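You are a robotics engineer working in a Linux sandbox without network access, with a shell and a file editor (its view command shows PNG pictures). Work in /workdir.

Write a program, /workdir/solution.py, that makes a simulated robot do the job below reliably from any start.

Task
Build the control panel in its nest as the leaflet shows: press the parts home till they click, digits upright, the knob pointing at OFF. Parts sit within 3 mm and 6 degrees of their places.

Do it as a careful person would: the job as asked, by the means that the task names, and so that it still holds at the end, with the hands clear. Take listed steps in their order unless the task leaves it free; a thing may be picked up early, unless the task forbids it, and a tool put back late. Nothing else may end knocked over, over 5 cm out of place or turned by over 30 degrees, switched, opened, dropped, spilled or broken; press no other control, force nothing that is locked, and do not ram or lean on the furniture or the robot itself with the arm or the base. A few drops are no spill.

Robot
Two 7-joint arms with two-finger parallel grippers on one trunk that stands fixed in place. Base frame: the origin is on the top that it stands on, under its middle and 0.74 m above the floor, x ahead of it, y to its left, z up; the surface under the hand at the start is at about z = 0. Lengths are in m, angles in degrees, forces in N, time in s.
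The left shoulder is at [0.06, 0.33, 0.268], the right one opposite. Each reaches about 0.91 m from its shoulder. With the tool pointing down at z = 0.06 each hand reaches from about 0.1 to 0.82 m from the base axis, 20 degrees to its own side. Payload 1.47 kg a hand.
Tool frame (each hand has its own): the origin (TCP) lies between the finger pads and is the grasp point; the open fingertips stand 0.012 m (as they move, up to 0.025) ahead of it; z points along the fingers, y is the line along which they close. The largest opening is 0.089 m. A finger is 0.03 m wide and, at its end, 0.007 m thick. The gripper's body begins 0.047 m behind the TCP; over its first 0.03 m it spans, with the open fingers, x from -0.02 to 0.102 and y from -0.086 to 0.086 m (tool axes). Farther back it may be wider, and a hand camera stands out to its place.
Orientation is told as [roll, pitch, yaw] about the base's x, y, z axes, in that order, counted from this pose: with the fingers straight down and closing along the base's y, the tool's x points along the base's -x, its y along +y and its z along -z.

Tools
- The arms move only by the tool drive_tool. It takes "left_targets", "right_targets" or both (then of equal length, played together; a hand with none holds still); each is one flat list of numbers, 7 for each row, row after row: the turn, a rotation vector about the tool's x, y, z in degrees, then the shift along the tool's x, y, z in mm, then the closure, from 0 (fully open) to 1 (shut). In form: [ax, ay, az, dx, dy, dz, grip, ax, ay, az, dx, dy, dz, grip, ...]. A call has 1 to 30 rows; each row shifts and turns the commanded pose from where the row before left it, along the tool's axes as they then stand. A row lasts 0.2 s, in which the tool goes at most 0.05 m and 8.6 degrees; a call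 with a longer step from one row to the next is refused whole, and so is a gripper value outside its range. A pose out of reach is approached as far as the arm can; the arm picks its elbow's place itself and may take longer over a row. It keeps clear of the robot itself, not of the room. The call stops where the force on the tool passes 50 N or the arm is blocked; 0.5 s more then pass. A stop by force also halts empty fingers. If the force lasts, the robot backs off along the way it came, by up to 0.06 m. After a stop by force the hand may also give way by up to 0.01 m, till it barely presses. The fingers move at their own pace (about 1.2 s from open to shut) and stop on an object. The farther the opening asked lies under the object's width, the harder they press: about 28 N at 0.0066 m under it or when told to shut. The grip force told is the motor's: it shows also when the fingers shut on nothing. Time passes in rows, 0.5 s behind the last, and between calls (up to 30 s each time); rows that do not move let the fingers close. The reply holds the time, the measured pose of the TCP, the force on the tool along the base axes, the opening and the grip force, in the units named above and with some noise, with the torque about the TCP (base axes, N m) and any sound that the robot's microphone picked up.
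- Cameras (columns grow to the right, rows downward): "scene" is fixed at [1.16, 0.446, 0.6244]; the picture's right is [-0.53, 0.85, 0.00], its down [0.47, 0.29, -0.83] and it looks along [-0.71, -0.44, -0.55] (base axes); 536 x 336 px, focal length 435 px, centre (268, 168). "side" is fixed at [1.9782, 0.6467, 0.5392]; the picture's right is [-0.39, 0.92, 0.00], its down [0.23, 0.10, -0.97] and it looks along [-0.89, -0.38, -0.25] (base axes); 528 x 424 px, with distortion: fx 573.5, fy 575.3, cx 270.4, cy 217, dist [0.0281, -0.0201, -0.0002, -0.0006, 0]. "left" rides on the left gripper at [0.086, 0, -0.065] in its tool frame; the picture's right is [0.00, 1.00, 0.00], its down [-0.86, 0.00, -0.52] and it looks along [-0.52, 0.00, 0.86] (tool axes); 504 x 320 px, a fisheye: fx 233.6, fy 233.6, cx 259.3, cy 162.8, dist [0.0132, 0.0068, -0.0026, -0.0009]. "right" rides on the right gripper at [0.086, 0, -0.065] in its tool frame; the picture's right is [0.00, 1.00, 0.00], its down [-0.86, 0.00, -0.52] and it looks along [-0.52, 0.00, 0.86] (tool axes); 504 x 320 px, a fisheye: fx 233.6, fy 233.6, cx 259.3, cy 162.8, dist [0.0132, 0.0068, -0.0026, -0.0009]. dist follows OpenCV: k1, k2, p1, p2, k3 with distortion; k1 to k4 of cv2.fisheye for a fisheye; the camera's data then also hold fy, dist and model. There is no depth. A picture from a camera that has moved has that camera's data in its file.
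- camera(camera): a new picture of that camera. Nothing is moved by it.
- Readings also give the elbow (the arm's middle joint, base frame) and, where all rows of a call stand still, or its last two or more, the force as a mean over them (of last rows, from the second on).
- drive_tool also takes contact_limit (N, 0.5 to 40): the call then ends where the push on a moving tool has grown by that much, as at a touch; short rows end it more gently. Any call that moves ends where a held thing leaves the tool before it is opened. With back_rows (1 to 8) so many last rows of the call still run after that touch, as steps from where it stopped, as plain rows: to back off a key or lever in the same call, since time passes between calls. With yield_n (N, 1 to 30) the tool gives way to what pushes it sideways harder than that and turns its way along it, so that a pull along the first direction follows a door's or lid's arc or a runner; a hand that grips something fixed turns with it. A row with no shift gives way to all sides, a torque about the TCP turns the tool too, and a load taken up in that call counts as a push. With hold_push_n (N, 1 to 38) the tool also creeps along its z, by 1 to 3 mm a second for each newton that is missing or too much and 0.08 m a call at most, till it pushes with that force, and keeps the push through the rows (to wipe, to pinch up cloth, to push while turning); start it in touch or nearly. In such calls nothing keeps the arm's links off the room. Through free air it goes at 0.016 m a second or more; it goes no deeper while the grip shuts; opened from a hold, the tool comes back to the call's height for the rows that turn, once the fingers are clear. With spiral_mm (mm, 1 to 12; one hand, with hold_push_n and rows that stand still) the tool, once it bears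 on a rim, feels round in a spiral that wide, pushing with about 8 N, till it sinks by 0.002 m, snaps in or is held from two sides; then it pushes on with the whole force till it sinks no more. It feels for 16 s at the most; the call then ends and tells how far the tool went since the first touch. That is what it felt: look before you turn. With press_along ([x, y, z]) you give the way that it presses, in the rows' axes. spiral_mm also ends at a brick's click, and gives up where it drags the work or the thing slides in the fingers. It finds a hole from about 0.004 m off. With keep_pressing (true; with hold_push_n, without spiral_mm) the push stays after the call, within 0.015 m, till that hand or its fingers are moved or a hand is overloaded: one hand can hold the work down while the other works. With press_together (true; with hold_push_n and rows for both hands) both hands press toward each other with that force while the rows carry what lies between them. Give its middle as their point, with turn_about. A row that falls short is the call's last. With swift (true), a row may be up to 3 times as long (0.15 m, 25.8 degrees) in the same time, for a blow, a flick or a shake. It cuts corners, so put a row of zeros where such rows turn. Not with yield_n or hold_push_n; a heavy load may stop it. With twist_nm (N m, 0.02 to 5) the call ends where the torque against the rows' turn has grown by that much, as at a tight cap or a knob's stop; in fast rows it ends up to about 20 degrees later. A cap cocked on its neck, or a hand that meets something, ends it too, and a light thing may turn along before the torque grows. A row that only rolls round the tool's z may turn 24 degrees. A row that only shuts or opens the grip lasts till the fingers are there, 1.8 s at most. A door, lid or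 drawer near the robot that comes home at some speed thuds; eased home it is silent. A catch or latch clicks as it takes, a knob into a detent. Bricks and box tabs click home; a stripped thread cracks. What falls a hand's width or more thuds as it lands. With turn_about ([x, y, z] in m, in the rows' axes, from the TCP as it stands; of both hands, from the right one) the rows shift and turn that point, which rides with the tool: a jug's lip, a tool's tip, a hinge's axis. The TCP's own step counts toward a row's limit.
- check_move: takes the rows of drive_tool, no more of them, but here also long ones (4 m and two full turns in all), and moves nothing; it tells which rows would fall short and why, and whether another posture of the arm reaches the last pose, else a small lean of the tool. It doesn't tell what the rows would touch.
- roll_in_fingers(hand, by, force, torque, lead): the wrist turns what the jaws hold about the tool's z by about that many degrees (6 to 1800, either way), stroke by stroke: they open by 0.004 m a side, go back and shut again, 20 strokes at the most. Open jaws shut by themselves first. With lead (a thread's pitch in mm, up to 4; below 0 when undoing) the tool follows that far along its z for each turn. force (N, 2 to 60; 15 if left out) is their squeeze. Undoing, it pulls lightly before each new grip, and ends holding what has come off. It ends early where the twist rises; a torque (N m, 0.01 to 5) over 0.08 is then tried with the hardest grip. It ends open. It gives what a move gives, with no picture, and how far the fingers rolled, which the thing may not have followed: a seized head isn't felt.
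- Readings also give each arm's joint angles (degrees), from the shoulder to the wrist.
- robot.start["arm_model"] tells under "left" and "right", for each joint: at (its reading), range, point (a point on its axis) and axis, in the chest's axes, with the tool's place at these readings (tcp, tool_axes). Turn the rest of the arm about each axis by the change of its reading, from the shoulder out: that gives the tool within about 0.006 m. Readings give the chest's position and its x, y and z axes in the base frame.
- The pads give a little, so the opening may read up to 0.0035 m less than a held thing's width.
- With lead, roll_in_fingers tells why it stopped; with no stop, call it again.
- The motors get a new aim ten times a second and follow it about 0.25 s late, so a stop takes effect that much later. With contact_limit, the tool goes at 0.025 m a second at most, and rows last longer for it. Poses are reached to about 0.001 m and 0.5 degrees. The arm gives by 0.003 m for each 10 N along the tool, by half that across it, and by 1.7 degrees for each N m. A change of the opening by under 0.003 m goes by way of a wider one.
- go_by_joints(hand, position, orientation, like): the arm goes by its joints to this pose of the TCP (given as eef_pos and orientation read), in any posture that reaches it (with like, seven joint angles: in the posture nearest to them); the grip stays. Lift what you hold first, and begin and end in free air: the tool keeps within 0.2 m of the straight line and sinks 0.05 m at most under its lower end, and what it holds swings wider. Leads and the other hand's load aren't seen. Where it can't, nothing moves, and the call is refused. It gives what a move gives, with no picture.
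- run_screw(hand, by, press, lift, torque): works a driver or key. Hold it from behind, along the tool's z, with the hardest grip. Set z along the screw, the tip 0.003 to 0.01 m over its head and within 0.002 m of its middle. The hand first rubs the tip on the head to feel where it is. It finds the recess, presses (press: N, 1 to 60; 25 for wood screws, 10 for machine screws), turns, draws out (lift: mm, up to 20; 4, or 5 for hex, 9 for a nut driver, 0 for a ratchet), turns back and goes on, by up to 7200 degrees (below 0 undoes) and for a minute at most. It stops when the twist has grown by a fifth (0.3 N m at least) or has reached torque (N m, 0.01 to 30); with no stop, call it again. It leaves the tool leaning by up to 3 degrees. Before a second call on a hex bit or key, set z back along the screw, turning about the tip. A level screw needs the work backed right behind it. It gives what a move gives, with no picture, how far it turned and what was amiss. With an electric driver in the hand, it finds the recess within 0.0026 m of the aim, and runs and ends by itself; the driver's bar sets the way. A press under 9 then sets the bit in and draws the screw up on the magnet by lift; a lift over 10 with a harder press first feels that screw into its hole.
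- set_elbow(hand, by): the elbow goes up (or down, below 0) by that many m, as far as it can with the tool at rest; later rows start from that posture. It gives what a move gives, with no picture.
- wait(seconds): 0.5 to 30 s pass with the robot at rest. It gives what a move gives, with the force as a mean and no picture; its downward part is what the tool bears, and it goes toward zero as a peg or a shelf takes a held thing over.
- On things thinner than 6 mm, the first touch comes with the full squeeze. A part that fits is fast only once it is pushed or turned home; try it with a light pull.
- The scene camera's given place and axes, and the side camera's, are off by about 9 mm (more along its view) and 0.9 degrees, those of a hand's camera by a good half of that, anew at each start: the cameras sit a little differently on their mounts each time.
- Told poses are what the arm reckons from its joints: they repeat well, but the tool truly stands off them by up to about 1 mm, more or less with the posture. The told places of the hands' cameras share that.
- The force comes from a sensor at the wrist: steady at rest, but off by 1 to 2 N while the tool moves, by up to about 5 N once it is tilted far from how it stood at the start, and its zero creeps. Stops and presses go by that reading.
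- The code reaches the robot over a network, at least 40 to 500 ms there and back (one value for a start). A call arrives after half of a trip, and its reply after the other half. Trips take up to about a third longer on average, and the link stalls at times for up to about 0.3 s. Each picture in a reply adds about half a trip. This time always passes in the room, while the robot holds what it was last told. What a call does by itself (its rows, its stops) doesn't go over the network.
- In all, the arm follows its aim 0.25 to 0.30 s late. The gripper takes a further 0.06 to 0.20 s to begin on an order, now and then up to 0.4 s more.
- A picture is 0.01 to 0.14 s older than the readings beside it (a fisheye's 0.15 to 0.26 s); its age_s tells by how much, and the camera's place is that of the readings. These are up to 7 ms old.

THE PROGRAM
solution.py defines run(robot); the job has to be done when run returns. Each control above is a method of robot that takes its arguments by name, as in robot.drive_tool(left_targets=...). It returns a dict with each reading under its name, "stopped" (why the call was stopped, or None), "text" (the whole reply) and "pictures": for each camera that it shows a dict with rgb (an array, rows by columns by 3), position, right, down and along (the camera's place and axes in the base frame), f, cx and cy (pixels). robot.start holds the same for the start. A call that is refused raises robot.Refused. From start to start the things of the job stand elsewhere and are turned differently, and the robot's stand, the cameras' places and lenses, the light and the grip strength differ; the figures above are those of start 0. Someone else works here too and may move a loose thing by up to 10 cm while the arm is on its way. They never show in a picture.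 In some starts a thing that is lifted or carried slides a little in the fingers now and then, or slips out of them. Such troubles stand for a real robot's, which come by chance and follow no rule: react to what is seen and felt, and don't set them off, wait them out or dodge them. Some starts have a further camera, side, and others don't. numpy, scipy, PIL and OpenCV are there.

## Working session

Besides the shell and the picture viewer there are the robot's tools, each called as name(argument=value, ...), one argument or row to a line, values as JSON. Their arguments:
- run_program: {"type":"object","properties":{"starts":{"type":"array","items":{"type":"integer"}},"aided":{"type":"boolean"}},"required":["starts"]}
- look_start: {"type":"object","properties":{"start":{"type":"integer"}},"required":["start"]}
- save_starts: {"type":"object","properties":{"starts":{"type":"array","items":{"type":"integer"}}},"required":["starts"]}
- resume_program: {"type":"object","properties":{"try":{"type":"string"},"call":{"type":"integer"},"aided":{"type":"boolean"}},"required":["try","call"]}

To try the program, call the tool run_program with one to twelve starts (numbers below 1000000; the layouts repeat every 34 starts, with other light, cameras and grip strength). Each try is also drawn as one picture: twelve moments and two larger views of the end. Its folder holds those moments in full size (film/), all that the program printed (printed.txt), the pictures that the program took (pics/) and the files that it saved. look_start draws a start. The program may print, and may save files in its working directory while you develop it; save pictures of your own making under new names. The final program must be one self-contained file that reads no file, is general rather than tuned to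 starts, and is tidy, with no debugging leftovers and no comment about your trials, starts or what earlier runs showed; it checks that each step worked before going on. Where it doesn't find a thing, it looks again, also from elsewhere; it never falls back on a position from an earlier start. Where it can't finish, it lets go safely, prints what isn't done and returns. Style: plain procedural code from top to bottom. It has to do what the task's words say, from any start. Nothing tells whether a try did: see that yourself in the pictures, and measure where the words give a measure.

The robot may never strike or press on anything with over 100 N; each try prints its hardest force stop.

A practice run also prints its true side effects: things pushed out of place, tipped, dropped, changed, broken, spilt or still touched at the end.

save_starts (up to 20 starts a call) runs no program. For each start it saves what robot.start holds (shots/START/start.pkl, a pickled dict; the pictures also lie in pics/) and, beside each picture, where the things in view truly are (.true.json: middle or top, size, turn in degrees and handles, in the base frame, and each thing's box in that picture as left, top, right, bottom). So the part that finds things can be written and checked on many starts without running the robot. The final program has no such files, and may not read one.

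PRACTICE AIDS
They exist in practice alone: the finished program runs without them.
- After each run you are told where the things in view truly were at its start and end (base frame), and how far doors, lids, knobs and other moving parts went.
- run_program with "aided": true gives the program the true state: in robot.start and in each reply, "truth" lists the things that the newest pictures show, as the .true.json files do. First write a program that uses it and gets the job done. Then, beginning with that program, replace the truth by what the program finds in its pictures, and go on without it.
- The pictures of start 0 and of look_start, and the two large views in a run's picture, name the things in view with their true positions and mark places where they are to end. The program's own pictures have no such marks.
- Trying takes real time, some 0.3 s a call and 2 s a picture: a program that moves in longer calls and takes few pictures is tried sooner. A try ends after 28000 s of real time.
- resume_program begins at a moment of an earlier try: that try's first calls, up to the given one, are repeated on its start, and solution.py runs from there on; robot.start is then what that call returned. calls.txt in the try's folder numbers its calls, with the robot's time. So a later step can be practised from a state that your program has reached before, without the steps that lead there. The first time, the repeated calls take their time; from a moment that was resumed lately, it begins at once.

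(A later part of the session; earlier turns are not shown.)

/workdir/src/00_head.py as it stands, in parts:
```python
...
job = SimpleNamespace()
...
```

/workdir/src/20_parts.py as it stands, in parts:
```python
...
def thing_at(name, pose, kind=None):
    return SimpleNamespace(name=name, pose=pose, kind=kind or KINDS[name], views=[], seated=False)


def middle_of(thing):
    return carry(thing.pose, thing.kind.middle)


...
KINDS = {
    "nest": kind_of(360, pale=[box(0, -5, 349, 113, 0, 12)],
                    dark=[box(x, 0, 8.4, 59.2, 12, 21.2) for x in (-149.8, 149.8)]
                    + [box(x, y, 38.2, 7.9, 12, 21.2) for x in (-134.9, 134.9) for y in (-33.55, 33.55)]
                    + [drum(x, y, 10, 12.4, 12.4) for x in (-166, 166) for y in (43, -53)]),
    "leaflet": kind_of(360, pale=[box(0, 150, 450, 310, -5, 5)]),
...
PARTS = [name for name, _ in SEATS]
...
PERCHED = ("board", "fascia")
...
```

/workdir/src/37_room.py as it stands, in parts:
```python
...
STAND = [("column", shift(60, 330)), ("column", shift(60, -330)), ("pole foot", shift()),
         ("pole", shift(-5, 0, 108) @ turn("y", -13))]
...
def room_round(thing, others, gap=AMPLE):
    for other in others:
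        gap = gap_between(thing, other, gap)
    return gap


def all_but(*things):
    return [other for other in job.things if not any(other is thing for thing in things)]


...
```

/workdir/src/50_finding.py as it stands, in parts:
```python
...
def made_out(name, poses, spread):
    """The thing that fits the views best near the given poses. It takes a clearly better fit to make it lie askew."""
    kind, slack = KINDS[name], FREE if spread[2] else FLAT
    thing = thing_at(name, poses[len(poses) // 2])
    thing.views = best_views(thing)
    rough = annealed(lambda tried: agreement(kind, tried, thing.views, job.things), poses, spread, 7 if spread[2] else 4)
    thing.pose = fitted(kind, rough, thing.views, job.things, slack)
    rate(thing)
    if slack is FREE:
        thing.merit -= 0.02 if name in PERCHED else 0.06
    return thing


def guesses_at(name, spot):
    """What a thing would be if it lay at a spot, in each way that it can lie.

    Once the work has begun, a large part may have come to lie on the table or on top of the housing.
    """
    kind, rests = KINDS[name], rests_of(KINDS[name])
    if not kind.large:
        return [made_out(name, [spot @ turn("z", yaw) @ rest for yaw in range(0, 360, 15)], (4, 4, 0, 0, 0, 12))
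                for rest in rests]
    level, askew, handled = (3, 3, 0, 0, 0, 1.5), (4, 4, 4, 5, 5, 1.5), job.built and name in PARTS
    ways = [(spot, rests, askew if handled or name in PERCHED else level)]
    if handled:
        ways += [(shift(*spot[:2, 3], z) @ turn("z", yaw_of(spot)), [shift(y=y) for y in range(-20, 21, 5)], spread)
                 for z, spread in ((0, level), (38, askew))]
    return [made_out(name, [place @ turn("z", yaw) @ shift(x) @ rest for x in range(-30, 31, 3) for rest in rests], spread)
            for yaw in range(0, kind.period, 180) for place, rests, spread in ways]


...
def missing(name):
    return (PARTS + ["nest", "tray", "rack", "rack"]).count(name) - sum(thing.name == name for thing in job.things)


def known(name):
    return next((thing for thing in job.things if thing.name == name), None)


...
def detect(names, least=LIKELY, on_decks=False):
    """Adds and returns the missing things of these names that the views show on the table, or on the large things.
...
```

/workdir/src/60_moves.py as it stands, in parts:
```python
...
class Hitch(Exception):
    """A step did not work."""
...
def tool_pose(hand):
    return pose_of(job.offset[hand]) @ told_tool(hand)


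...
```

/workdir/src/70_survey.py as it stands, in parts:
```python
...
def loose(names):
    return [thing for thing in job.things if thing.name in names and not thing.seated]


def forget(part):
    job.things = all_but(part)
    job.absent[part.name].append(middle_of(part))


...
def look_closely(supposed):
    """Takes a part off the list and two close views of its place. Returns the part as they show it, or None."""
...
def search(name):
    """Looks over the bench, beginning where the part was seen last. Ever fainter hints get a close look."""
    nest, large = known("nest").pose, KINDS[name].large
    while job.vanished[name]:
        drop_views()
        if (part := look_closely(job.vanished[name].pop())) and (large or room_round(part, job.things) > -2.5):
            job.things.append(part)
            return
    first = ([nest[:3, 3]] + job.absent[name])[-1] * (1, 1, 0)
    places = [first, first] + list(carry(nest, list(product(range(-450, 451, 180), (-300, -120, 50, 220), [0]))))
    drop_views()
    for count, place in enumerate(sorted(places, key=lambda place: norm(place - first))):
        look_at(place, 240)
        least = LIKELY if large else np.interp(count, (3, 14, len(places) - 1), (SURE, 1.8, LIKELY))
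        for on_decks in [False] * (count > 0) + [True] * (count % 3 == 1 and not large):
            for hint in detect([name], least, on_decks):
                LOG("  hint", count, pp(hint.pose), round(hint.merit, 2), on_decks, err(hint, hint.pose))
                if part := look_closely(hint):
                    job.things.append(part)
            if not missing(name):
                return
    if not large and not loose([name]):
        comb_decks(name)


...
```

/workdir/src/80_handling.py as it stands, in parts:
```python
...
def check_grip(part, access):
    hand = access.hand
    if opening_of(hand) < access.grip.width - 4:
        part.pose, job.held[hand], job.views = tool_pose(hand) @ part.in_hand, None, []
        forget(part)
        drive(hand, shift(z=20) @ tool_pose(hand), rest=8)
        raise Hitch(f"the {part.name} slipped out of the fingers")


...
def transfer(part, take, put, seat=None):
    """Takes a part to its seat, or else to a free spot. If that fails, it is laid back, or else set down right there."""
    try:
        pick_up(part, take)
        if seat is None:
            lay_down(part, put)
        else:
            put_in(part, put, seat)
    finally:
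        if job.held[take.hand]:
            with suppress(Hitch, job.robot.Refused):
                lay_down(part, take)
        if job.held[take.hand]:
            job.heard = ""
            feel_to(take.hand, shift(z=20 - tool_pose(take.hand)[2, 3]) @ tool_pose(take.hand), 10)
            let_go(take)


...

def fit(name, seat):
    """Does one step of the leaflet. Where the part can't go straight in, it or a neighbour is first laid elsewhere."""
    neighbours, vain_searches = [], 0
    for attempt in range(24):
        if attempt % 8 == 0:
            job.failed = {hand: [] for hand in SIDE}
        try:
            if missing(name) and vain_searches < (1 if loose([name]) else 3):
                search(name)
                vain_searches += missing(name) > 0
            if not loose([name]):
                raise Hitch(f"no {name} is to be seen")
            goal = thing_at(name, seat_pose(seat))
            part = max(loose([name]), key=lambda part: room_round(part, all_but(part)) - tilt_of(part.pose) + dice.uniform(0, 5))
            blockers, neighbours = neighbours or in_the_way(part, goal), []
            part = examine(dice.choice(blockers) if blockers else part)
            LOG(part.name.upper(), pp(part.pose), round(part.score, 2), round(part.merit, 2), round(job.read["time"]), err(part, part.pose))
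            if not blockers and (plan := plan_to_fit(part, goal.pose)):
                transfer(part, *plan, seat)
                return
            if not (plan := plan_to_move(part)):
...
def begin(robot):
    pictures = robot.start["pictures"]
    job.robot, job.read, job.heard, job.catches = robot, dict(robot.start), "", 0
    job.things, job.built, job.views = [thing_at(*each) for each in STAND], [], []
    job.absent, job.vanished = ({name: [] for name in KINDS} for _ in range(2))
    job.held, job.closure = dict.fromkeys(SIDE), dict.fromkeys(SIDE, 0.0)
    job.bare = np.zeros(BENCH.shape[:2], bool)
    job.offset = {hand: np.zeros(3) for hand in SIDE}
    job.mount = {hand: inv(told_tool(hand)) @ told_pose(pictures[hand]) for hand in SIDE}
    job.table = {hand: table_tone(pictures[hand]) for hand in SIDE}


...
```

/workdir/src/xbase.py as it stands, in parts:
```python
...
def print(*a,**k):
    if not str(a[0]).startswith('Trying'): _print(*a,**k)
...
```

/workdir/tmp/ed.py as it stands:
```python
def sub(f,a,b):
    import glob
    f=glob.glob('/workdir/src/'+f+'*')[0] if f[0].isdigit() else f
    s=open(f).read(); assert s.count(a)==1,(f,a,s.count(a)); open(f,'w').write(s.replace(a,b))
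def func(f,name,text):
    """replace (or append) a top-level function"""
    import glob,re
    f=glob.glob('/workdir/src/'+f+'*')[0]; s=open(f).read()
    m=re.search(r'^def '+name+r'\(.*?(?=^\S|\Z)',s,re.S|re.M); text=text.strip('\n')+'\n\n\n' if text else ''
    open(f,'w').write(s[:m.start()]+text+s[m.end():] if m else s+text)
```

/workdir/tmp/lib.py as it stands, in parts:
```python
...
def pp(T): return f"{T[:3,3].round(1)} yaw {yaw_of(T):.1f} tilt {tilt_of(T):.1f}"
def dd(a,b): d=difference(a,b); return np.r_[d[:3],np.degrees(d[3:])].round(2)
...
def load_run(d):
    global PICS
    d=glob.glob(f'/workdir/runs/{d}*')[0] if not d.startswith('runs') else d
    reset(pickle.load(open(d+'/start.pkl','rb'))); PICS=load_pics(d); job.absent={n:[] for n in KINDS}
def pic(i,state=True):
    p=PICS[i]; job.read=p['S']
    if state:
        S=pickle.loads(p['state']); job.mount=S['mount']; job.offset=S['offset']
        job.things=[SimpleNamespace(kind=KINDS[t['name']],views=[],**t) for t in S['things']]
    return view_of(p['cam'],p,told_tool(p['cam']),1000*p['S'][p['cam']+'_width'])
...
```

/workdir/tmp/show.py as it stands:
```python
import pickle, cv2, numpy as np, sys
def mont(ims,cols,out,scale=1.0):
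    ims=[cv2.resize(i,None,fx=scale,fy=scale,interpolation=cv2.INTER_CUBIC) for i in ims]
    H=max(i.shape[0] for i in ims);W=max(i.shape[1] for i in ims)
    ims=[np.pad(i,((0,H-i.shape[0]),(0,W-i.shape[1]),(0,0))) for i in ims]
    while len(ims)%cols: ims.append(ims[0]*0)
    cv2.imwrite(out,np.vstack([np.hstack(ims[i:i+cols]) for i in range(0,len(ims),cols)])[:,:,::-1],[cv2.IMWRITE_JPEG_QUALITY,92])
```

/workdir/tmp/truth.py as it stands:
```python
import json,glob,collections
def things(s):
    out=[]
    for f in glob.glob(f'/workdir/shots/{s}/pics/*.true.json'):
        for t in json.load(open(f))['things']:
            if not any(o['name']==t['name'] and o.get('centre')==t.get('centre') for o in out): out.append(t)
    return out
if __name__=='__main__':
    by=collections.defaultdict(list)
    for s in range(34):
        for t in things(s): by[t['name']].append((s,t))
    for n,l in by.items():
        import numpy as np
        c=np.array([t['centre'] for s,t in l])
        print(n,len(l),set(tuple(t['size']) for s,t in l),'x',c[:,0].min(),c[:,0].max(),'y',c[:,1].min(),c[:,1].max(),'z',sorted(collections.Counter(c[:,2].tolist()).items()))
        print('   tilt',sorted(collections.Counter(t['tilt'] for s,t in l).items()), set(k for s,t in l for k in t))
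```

```bash
cd /workdir; awk '($1>=130&&$1<=141)||($1>=156&&$1<=162)||($1>=304&&$1<=313)' runs/043_start114/trace.txt | cut -c1-330; cat tmp/s.py tmp/t7.py; grep -h -B1 -A4 "slipped" runs/04[013]*/log.txt | grep -A4 -B1 "board slipped\|fascia slipped\|housing slipped" | cut -c1-160
```

```text
130 drive r {} [ 554.8 -207.2   72.8] [-2.9, -6.9, -175.7] w 37.8 F [-0.2, 0.1, 0.1] [  6  24   7 112   1  51   8]  
131 drive r {'contact_limit': 5} [ 555.7 -205.6   44.3] [-3.3, -7.2, -175.7] w 37.8 F [0.0, 0.1, 0.4] [  6  27   7 112   1  48   8]  
132 drive r {} [ 555.7 -205.5   44.3] [-3.3, -7.2, -175.7] w 21.8 F [0.0, 0.2, 0.5] [  6  27   7 112   1  48   8]  
133 drive r {} [ 558.4 -209.5  109.4] [-3.3, -7.2, -175.7] w 21.8 F [-0.2, 0.3, -1.0] [  5  21   8 109   2  57   7]  
134 go_by r {} [ 557.8 -208.1  108.7] [-2.8, -6.9, -175.7] w 21.8 F [0.0, 0.1, -1.1] [  6  21   7 110   1  56   8]  
137 drive r {} [ 556.9 -206.3   68.6] [-3.5, -6.8, -175.6] w 21.8 F [0.0, 0.0, -1.0] [  6  25   7 111   2  50   7]  
138 drive r {'contact_limit': 5} [ 555.4 -204.3   44.4] [-3.3, -7.2, -175.7] w 21.8 F [-0.3, 0.8, 1.9] [  6  27   7 112   1  48   8]  
139 drive r {} [ 555.1 -204.7   42.6] [-3.3, -7.2, -175.7] w 38.2 F [-0.2, 0.2, -0.1] [  6  28   7 112   1  48   8]  
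140 drive r {} [ 558.2 -208.9  107.5] [-3.3, -7.2, -175.7] w 38.2 F [0.2, 0.2, 0.2] [  5  21   7 109   2  56   7]  
141 go_by r {} [ 541.  -204.   125.3] [-1.6, 8.2, -170.1] w 38.2 F [0.1, 0.0, -0.1] [  6   8   8 128   0  36   5]  
156 drive r {'contact_limit': 5} [ 554.1 -204.4   44.3] [-3.1, -6.9, -175.4] w 38.2 F [0.0, 0.4, 0.4] [  6  27   8 112   1  47   8]  
157 drive r {} [ 554.2 -204.8   44.5] [-3.1, -6.9, -175.4] w 21.8 F [-0.2, 0.1, 0.4] [  6  27   8 112   1  47   8]  
158 drive r {} [ 557.5 -207.1   96.5] [-3.1, -6.6, -175.4] w 14.4 F [0.1, 0.3, 1.0] [  5  22   8 110   1  54   7] stopped in row 7 (right hand): the held thing left the tool; the commanded pose is now the measured one 
159 drive r {} [ 556.2 -207.5  116. ] [-3.1, -6.8, -175.4] w 14.4 F [0.2, 0.7, 0.2] [  5  20   8 110   2  57   7]  
160 go_by r {} [ 503.  -258.8  257.5] [-0.5, -4.1, -176.7] w 14.4 F [0.2, 0.2, 0.3] [  2  -2   6 113   1  72   5]  
161 go_by r {} [ 405.6 -301.5  366.8] [0.4, -1.9, -178.5] w 14.4 F [-0.2, 0.4, 0.3] [  1 -23   3 116   1  89   2]  
162 go_by r {} [ 279.4 -330.6  429.4] [-0.3, 0.2, 180.0] w 14.4 F [0.3, 0.2, 0.3] [  0 -45   0 120   0 105   0]  
304 drive r {'hold_push_n': 12, 'spiral_mm': 5} [496.5 -47.6  56.5] [-0.4, 1.0, -0.4] w 58.5 F [0.1, -6.8, 8.2] [  27   24    6  116   -3   42 -144]  ['the right tool went since the first touch: [0.0018, 0.002, -0.0018]']
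305 drive r {'hold_push_n': 20, 'spiral_mm': 5} [497.1 -58.6  56.6] [0.3, 0.9, -4.6] w 58.9 F [2.3, 8.0, 2.3] [  26   23    6  117   -2   40 -142]  ['the right tool went since the first touch: [0.0005, -0.011, 0.0]']
306 drive r {} [486.3 -61.7 107.7] [0.2, 1.8, -4.8] w 58.5 F [-12.6, 3.1, -9.8] [  25   16    7  117   -1   48 -143]  
307 OFF 51 [ 40.  24.   4. 106.  -0.  50. -59.]
307 go_by r {} [476.2   0.  110.1] [-1.7, 0.9, -42.3] w 49.5 F [-1.1, 1.3, 0.3] [ 34  21   5 110  -2  51 -98] stopped (right hand): the held thing left the tool; the commanded pose is now the measured one 
308 drive r {'contact_limit': 5} [477.6  -1.3  66.9] [-1.8, 0.8, -42.5] w 49.9 F [-0.3, 0.0, 0.8] [ 33  25   5 111  -2  45 -98] stopped in row 6 (right hand): the force on the tool changed by as much as was asked; the commanded pose now lies on the row's line, as far along as the tool got 
309 drive r {'contact_limit': 5} [478.   -1.6  66.5] [-1.8, 0.8, -42.5] w 49.9 F [0.0, 0.0, 1.1] [ 33  25   5 112  -2  45 -98] stopped in row 2 (right hand): the force on the tool changed by as much as was asked; the commanded pose now lies on the row's line, as far along as the tool got 
310 drive r {} [477.5  -1.5  66.4] [-1.3, 0.8, -42.4] w 74.1 F [-0.2, 0.1, -0.1] [ 33  25   5 112  -2  44 -98]  
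311 drive r {} [477.9  -1.1 131.1] [-1.3, 0.8, -42.4] w 74.1 F [0.1, 0.1, 0.0] [ 32  19   6 109  -2  54 -98]  
312 go_by r {} [452.6  -6.6 148.5] [8.6, 6.9, -90.3] w 74.1 F [0.0, 0.2, 0.2] [ 37   6   2 127  -1  36 -49]  
313 go_by r {} [418.5 -20.5 164.4] [0.0, 23.1, -139.1] w 74.1 F [0.2, 0.2, -0.1] [ 37  -6   4 144   1  19  -1]  
# s.py run:i,i,i run:i ... -> sheet with the model drawn
exec(open('tmp/lib.py').read()); I=[]
for spec in sys.argv[1:]:
    run,idx=spec.split(':'); load_run(run)
    for i in map(int,idx.split(',')):
        v=pic(i); im=np.ascontiguousarray(draw(job.things[4:],v,1,(60,0,460,270))); cv2.putText(im,f"{run[9:]}:{i}",(3,14),0,.5,(255,255,0),1); I.append(im)
while len(I)%3: I.append(0*I[0])
cv2.imwrite('tmp/a.jpg',np.vstack([np.hstack(I[k:k+3]) for k in range(0,len(I),3)])[...,::-1],[1,92])
exec(open('tmp/lib.py').read()); import re
runs=sorted(sum((glob.glob('runs/'+a) for a in sys.argv[2:]),[]))[int(sys.argv[1])::2]
for d in runs:
    load_run(d); k=int(re.match(r'\d+/(\d+)',open(d+'/log.txt').read())[1]); V=[pic(j,False) for j in range(k)]
    job.things=[thing_at(*e) for e in STAND]; job.bare[:]=0
    def look_round(): job.views=V[:12]
    def look_at(*a): job.views=V
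    t0=time.time(); take_stock(); T=[t for p in PICS[:k] for t in p['truth']]; o=''; bad=''
    for t in job.things[4:]:
        m=middle_of(t); c=[u for u in T if NAMES.get(u['name'])==t.name or t.name=='rack' and 'rest' in u['name']]
        if t.name in('leaflet','wall and meter'): continue
        e=min((norm(1000*np.array(u['centre'][:2])-m[:2]) for u in c),default=-1)
        if t.kind.large: o+=f" {t.name[:3]} {e:.0f}/{t.merit:.2f}"
        elif e>5: bad+=f" {t.name} {e:.0f}/{t.merit:.2f}"
    print(d[5:].replace('_start',':'),o,'|',bad,[n for n in set(PARTS) if missing(n)] or '',flush=True)
164/29  grip [-0.4 -0.4 -0.5 0. 0. 0.4] 0.0
166/29 HITCH the board slipped out of the fingers
174/31  hint 1 [441. 213. -0.9] yaw 45.0 tilt 0.4 1.81 False | true [-0.1 0.1 1.4] tilt 0/0 yaw -0
190/35 BOARD [441.4 213.1 -0.5] yaw 45.2 tilt 0.4 0.76 0.76 404 | true [-0.3 -0.2 1. ] tilt 0/0 yaw -0
195/36  hover [-0.3 -0.4 0.2 0.1 0.2 -0.1] [0.81] | true [-0.1 0.3 0.9] tilt 0/0 yaw -0
200/36  grip [-0.3 0.2 0.6 -0.1 0. 0.1] 0.0
--
489/71  grip [-0.1 -0.9 0.1 -0.1 -0.2 -0.3] 0.1
491/71 HITCH the fascia slipped out of the fingers
498/73  hint 1 [647.2 258. -0. ] yaw 151.1 tilt 1.2 2.04 False | true [-0.1 0.2 -3. ] tilt 0/1 yaw -0
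513/77 FASCIA [647.4 257.9 -0.3] yaw 151.0 tilt 0.6 0.93 0.93 833 | true [-0.4 0. -2.7] tilt 0/1 yaw -0
518/78  hover [-0.2 -0.1 0.4 0.4 -0.3 -0.1] [0.89] | true [-0.2 0.2 -3.1] tilt 0/0 yaw 0
523/78  grip [-0.4 -0. 0.2 -0.1 -0.2 -0.3] 0.1
--
490/75  grip [-0.1 0.2 -0. 0.4 -0.2 -0.1] 0.0
492/75 HITCH the fascia slipped out of the fingers
500/77  hint 1 [388.1 298.9 0. ] yaw -148.5 tilt 0.0 2.03 False 
514/81 FASCIA [388. 299.2 -0. ] yaw -148.5 tilt 0.0 0.93 0.93 839 
519/82  hover [0. -0.6 0.1 -0.3 -0.2 -0. ] [0.88] 
524/82  grip [0.5 1. 0.1 0. 0. 0. ] 0.0
--
135/25  grip [-0.3 -0.1 -0.8 0.3 0.1 -0.1] 0.1
137/25 HITCH the board slipped out of the fingers
143/27  hint 1 [650.9 -219.8 6.4] yaw -168.2 tilt 13.1 1.8 False 
157/31 BOARD [650.7 -219.3 6.5] yaw -168.1 tilt 16.3 0.74 0.72 323 
163/32  hover [0.5 -0.1 0.4 -0.3 -0.2 -0. ] [0.78] 
168/32  grip [0.3 -0.2 -0.1 -0.1 0.1 -0.3] 0.1
--
157/28  grip [-0.5 -0.4 -0.1 -0.1 0. 0.3] -0.2
159/28 HITCH the board slipped out of the fingers
169/30 HOUSING [418.5 167.6 -0. ] yaw 31.9 tilt 0.0 0.72 0.72 312 
178/31  hover [-0.6 -1.3 0.1 0.2 -0.3 -0. ] [0.67] 
183/31  grip [0.1 0.6 -0.5 -0. 0. 0. ] 0.1
188/32  in hand [-0. 0.3 0.1 -0. -0.3 -0.1] [0.55] 
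```

```bash
cd /workdir; cat > tmp/e.py <<'E'
from ed import *
sub('80','''        part.pose, job.held[hand], job.views = tool_pose(hand) @ part.in_hand, None, []
        forget(part)
''','''        part.pose, job.held[hand], job.views = tool_pose(hand) @ part.in_hand, None, []
        forget(part)
        job.fallen.append(part.name)
''')
sub('80','''        if job.held[take.hand]:
            job.heard = ""
''','''        if job.held[take.hand]:
            check_grip(part, take)
            job.heard = ""
''')
sub('80','''def fit(name, seat):''','''def find_missing(name, in_vain):
    """Looks for the part that is needed, and for any large or fallen one, since that may lie in the way."""
    sought, job.fallen = [*job.fallen, *PERCHED, name], []
    for each in dict.fromkeys(sought):
        if missing(each) and in_vain.count(each) < (3 if each == name and not loose([name]) else 1):
            search(each)
            in_vain += [each] * (missing(each) > 0)
    if not loose([name]):
        raise Hitch(f"no {name} is to be seen")


def fit(name, seat):''')
sub('80','''    neighbours, vain_searches = [], 0
''','''    neighbours, sought_in_vain = [], []
''')
sub('80','''            if missing(name) and vain_searches < (1 if loose([name]) else 3):
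                search(name)
                vain_searches += missing(name) > 0
            if not loose([name]):
                raise Hitch(f"no {name} is to be seen")
''','''            find_missing(name, sought_in_vain)
''')
sub('80','''    job.things, job.built, job.views = [thing_at(*each) for each in STAND], [], []
''','''    job.things, job.built, job.views, job.fallen = [thing_at(*each) for each in STAND], [], [], []
''')
sub('70','''[True] * (count % 3 == 1 and not large)''','''[True] * (count % 3 == 1)''')
E
PYTHONPATH=tmp python tmp/e.py
python tmp/s.py 043_start114:45,46,47,48,49,50
cat > tmp/t12.py <<'E'
exec(open('tmp/lib.py').read())
load_run('043_start114')
for idx in ([47,48],[47,48,49,50,51],[73,74]):
    job.views=[pic(i) for i in idx]; job.built=[known('nest')]; job.absent={n:[] for n in KINDS}
    t0=time.time()
    print(idx,[(pp(h.pose),round(h.merit,2),round(h.score,2)) for h in detect(['housing'],0.5,True)],time.time()-t0)
E
python tmp/t12.py
```

```text
[47, 48] [('[467.2 -50.   25.4] yaw 1.8 tilt 15.7', np.float64(1.64), np.float64(0.72))] 7.4443323612213135
[47, 48, 49, 50, 51] [('[471.1 -50.2   0. ] yaw 1.2 tilt 0.0', np.float64(1.56), np.float64(0.6))] 15.531372547149658
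[73, 74] [('[452.8 -45.6  40.8] yaw 3.3 tilt 16.6', np.float64(1.56), np.float64(0.65))] 7.335748672485352
```

View /workdir/tmp/a.jpg

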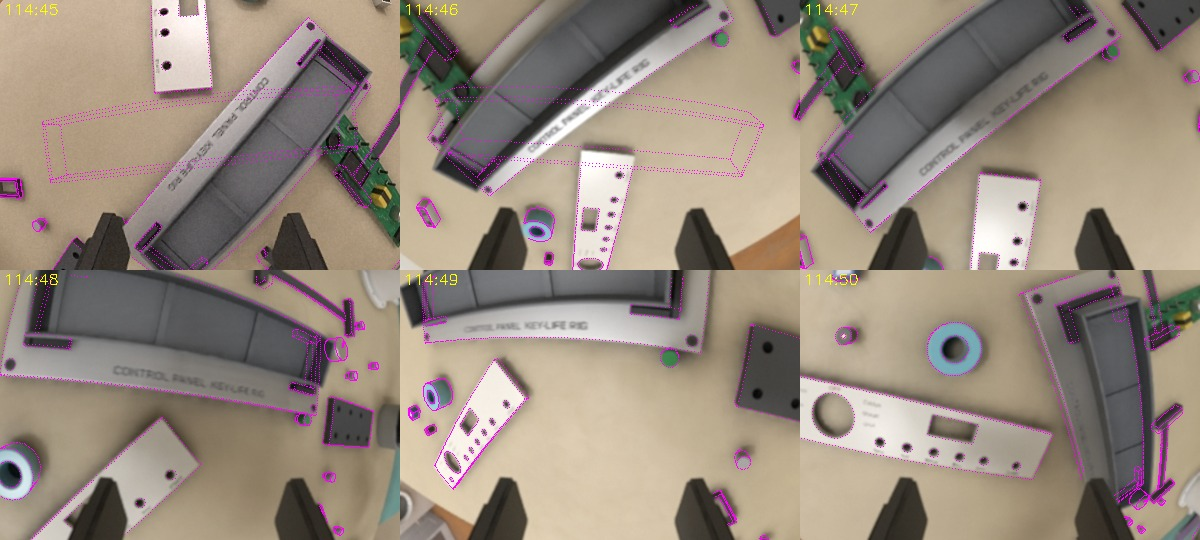

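```bash
cd /workdir; cat > tmp/e.py <<'E'
from ed import *
sub('50','''        thing.merit -= 0.02 if name in PERCHED else 0.06
''','''        thing.merit -= 0.02 if name in PERCHED else 0.06
    if kind.large and name in PARTS and room_round(thing, job.built) < -5:
        thing.merit -= 0.2
''')
sub('50','''((0, level), (38, askew))''','''((0, level), (22, askew), (38, askew))''')
sub('50','''on the table or on top of the housing.''','''on the table, on the nest or on top of the housing.''')
E
PYTHONPATH=tmp python tmp/e.py
cat > tmp/t12.py <<'E'
exec(open('tmp/lib.py').read())
load_run('043_start114')
def look_at(*a,**k): pass
for idx in ([47,48],[47,48,49,50,51],[73,74]):
    job.views=[pic(i) for i in idx]; job.built=[known('nest')]; job.absent={n:[] for n in KINDS}
    t0=time.time()
    for h in detect(['housing'],1.4,True):
        print(idx,pp(h.pose),round(h.merit,2),round(h.score,2),time.time()-t0)
        job.views+=[pic(45,False),pic(46,False)]
        p=look_closely(h); print('   ',p and (pp(p.pose),middle_of(p),round(p.merit,2)))
# seated large parts treated as lost
import re
for run in ('043_start103','043_start119','043_start151'):
    load_run(run); L=open(f'runs/{run}/log.txt').read().split('\n'); name=None
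    for l in L:
        if m:=re.match(r'\d+/\d+ ([A-Z]+) \[',l): name=m[1].lower()
        if (m:=re.match(r'\d+/(\d+)  seated',l)) and name in PERCHED:
            k=int(m[1]); job.views=[pic(i) for i in (k+1,k+2)]; t=known(name); job.things=all_but(t); job.absent={n:[] for n in KINDS}
            job.built=[known('nest')]+[x for x in job.things if x.seated and x.kind.large]
            for od in (False,True):
                H=detect([name],1.4,od); print(run,name,od,[(dd(t.pose,h.pose),round(h.merit,2)) for h in H])
                for h in H:
                    p=look_closely(h); print('   ',p and (dd(t.pose,p.pose),round(p.merit,2)))
E
python tmp/t12.py
```

```text
[47, 48] [467.2 -50.   25.4] yaw 1.8 tilt 15.7 1.64 0.72 10.511167287826538
    ('[469.4 -51.7  24.7] yaw 1.6 tilt 17.9', array([468.72, -47.13,  39.  ]), np.float64(0.67))
[47, 48, 49, 50, 51] [469.6 -50.3   0. ] yaw 1.1 tilt 0.0 1.56 0.6 25.550007820129395
    ('[464.9 -54.1  -0. ] yaw 1.7 tilt 0.0', array([464.94, -54.09,  15.  ]), np.float64(0.62))
[73, 74] [458.7 -49.   15.5] yaw 1.4 tilt 8.8 1.55 0.64 12.036305665969849
    ('[469.9 -51.8  25.3] yaw 1.5 tilt 17.9', array([469.25, -47.23,  39.62]), np.float64(0.66))
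043_start103 board False []
043_start103 board True [(array([ 0.14, -0.97, -0.21, -3.48, -0.15, -0.32]), np.float64(1.7))]
    (array([ 0.16, -1.  , -0.2 , -3.54, -0.1 , -0.28]), np.float64(0.74))
043_start103 fascia False [(array([ 15.22,   0.31,   4.97,  -0.22, -12.54, 179.46]), np.float64(1.55))]
    (array([ 0.65, -0.73,  0.82, -0.02, -0.11, -0.23]), np.float64(0.89))
043_start103 fascia True [(array([ 0.64, -0.74,  0.81, -0.01, -0.11, -0.24]), np.float64(1.8))]
    (array([ 0.64, -0.74,  0.81, -0.  , -0.11, -0.24]), np.float64(0.89))
043_start103 fascia False [(array([ 1.09,  0.43,  0.67, -0.3 ,  0.06,  0.18]), np.float64(1.66))]
    (array([ 1.11,  0.46,  0.67, -0.26,  0.07,  0.16]), np.float64(0.78))
043_start103 fascia True []
043_start103 fascia False [(array([-0.3 ,  0.1 ,  0.67, -0.04, -0.13, -0.17]), np.float64(1.54))]
    (array([-0.2 ,  0.36,  0.44,  0.02, -0.08, -0.11]), np.float64(0.66))
043_start103 fascia True []
043_start103 fascia False []
043_start103 fascia True []
043_start103 fascia False [(array([-0.68,  1.26, -0.37,  1.97,  0.38,  0.28]), np.float64(1.62))]
    (array([-0.67,  1.28, -0.51,  2.09,  0.42,  0.28]), np.float64(0.74))
043_start103 fascia True []
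043_start103 fascia False [(array([-0.19, -0.03,  0.22, -0.6 ,  0.27, -0.22]), np.float64(1.57))]
    (array([-0.42,  0.84,  0.87, -0.5 ,  0.11, -0.01]), np.float64(0.69))
043_start103 fascia True []
043_start103 fascia False [(array([-21.8 ,   4.09,   0.05,  -2.79,  -1.27,   3.32]), np.float64(1.56))]
    (array([-0.03,  0.69,  0.01, -0.14, -0.48,  1.31]), np.float64(0.68))
043_start103 fascia True []
043_start103 fascia False []
043_start103 fascia True []
043_start119 board False []
043_start119 board True [(array([-0.09, -0.86, -1.2 , -4.62, -0.53, -0.49]), np.float64(1.59))]
    (array([-0.2 , -0.92, -0.97, -4.17, -0.12, -0.13]), np.float64(0.66))
043_start119 fascia False []
043_start119 fascia True [(array([ 0.9 , -0.17,  0.25,  0.48,  0.  ,  0.12]), np.float64(1.79))]
    (array([ 0.9 , -0.17,  0.24,  0.48,  0.  ,  0.12]), np.float64(0.88))
043_start119 fascia False [(array([ 0.04,  0.19,  0.55,  0.52, -0.01,  0.23]), np.float64(1.63))]
    (array([-1.31, -0.09,  0.98,  0.37,  0.04,  0.21]), np.float64(0.74))
043_start119 fascia True []
043_start119 fascia False []
043_start119 fascia True []
043_start119 fascia False []
043_start119 fascia True [(array([ -86.36, -250.45,   -7.82,    3.5 ,   -9.  ,  167.93]), np.float64(1.49))]
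    (array([ -44.63, -279.18,  -24.61,    2.13,   -6.59,  170.97]), np.float64(0.69))
043_start119 fascia False []
043_start119 fascia True []
043_start119 fascia False []
043_start119 fascia True []
043_start119 fascia False [(array([-2.73,  1.83,  2.84, -1.03, -1.8 , -2.42]), np.float64(1.57))]
    (array([-0.8 ,  3.39,  1.67,  0.05,  0.67, -1.74]), np.float64(0.67))
043_start119 fascia True []
043_start119 fascia False [(array([ 0.79, -1.73, -2.59, -3.18,  1.56, -5.94]), np.float64(1.56))]
    (array([-4.08,  2.97,  0.65, -3.97,  4.86, -8.26]), np.float64(0.7))
043_start119 fascia True []
043_start151 board False []
043_start151 board True [(array([ 0.2 , -0.6 , -1.51, -4.65, -0.68, -0.3 ]), np.float64(1.59))]
    (array([ 0.3 , -0.27, -2.3 , -5.61, -0.33, -0.09]), np.float64(0.64))
043_start151 fascia False []
043_start151 fascia True [(array([0.05, 0.21, 0.06, 0.45, 0.13, 0.1 ]), np.float64(1.78))]
    (array([0.06, 0.19, 0.09, 0.44, 0.13, 0.09]), np.float64(0.87))
043_start151 fascia False [(array([-1.65,  0.07,  0.58, -0.07,  0.1 , -0.11]), np.float64(1.7))]
    (array([-1.08, -0.94,  0.1 , -0.18,  0.  ,  0.04]), np.float64(0.84))
043_start151 fascia True [(array([-1.08, -0.96,  0.09, -0.18,  0.  ,  0.03]), np.float64(1.73))]
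    (array([-1.08, -0.95,  0.1 , -0.18, -0.  ,  0.04]), np.float64(0.84))
043_start151 fascia False []
043_start151 fascia True []
043_start151 fascia False [(array([-0.99, -1.99,  0.98,  0.17,  0.41,  0.87]), np.float64(1.69))]
    (array([-1.02, -1.94,  0.97,  0.19,  0.4 ,  0.84]), np.float64(0.82))
043_start151 fascia True []
043_start151 fascia False []
043_start151 fascia True []
043_start151 fascia False []
043_start151 fascia True []
043_start151 fascia False [(array([-1.1 , -0.77,  0.04, -0.14, -0.12,  0.13]), np.float64(1.68))]
    (array([-1.11, -0.76,  0.05, -0.14, -0.12,  0.13]), np.float64(0.8))
043_start151 fascia True []
043_start151 fascia False [(array([  1.61, -11.63,  -6.14,   2.08,   2.1 , 178.64]), np.float64(1.44))]
    (array([ -2.92,   0.52,  -0.52,   1.15,   0.28, 179.82]), np.float64(0.63))
043_start151 fascia True []
```

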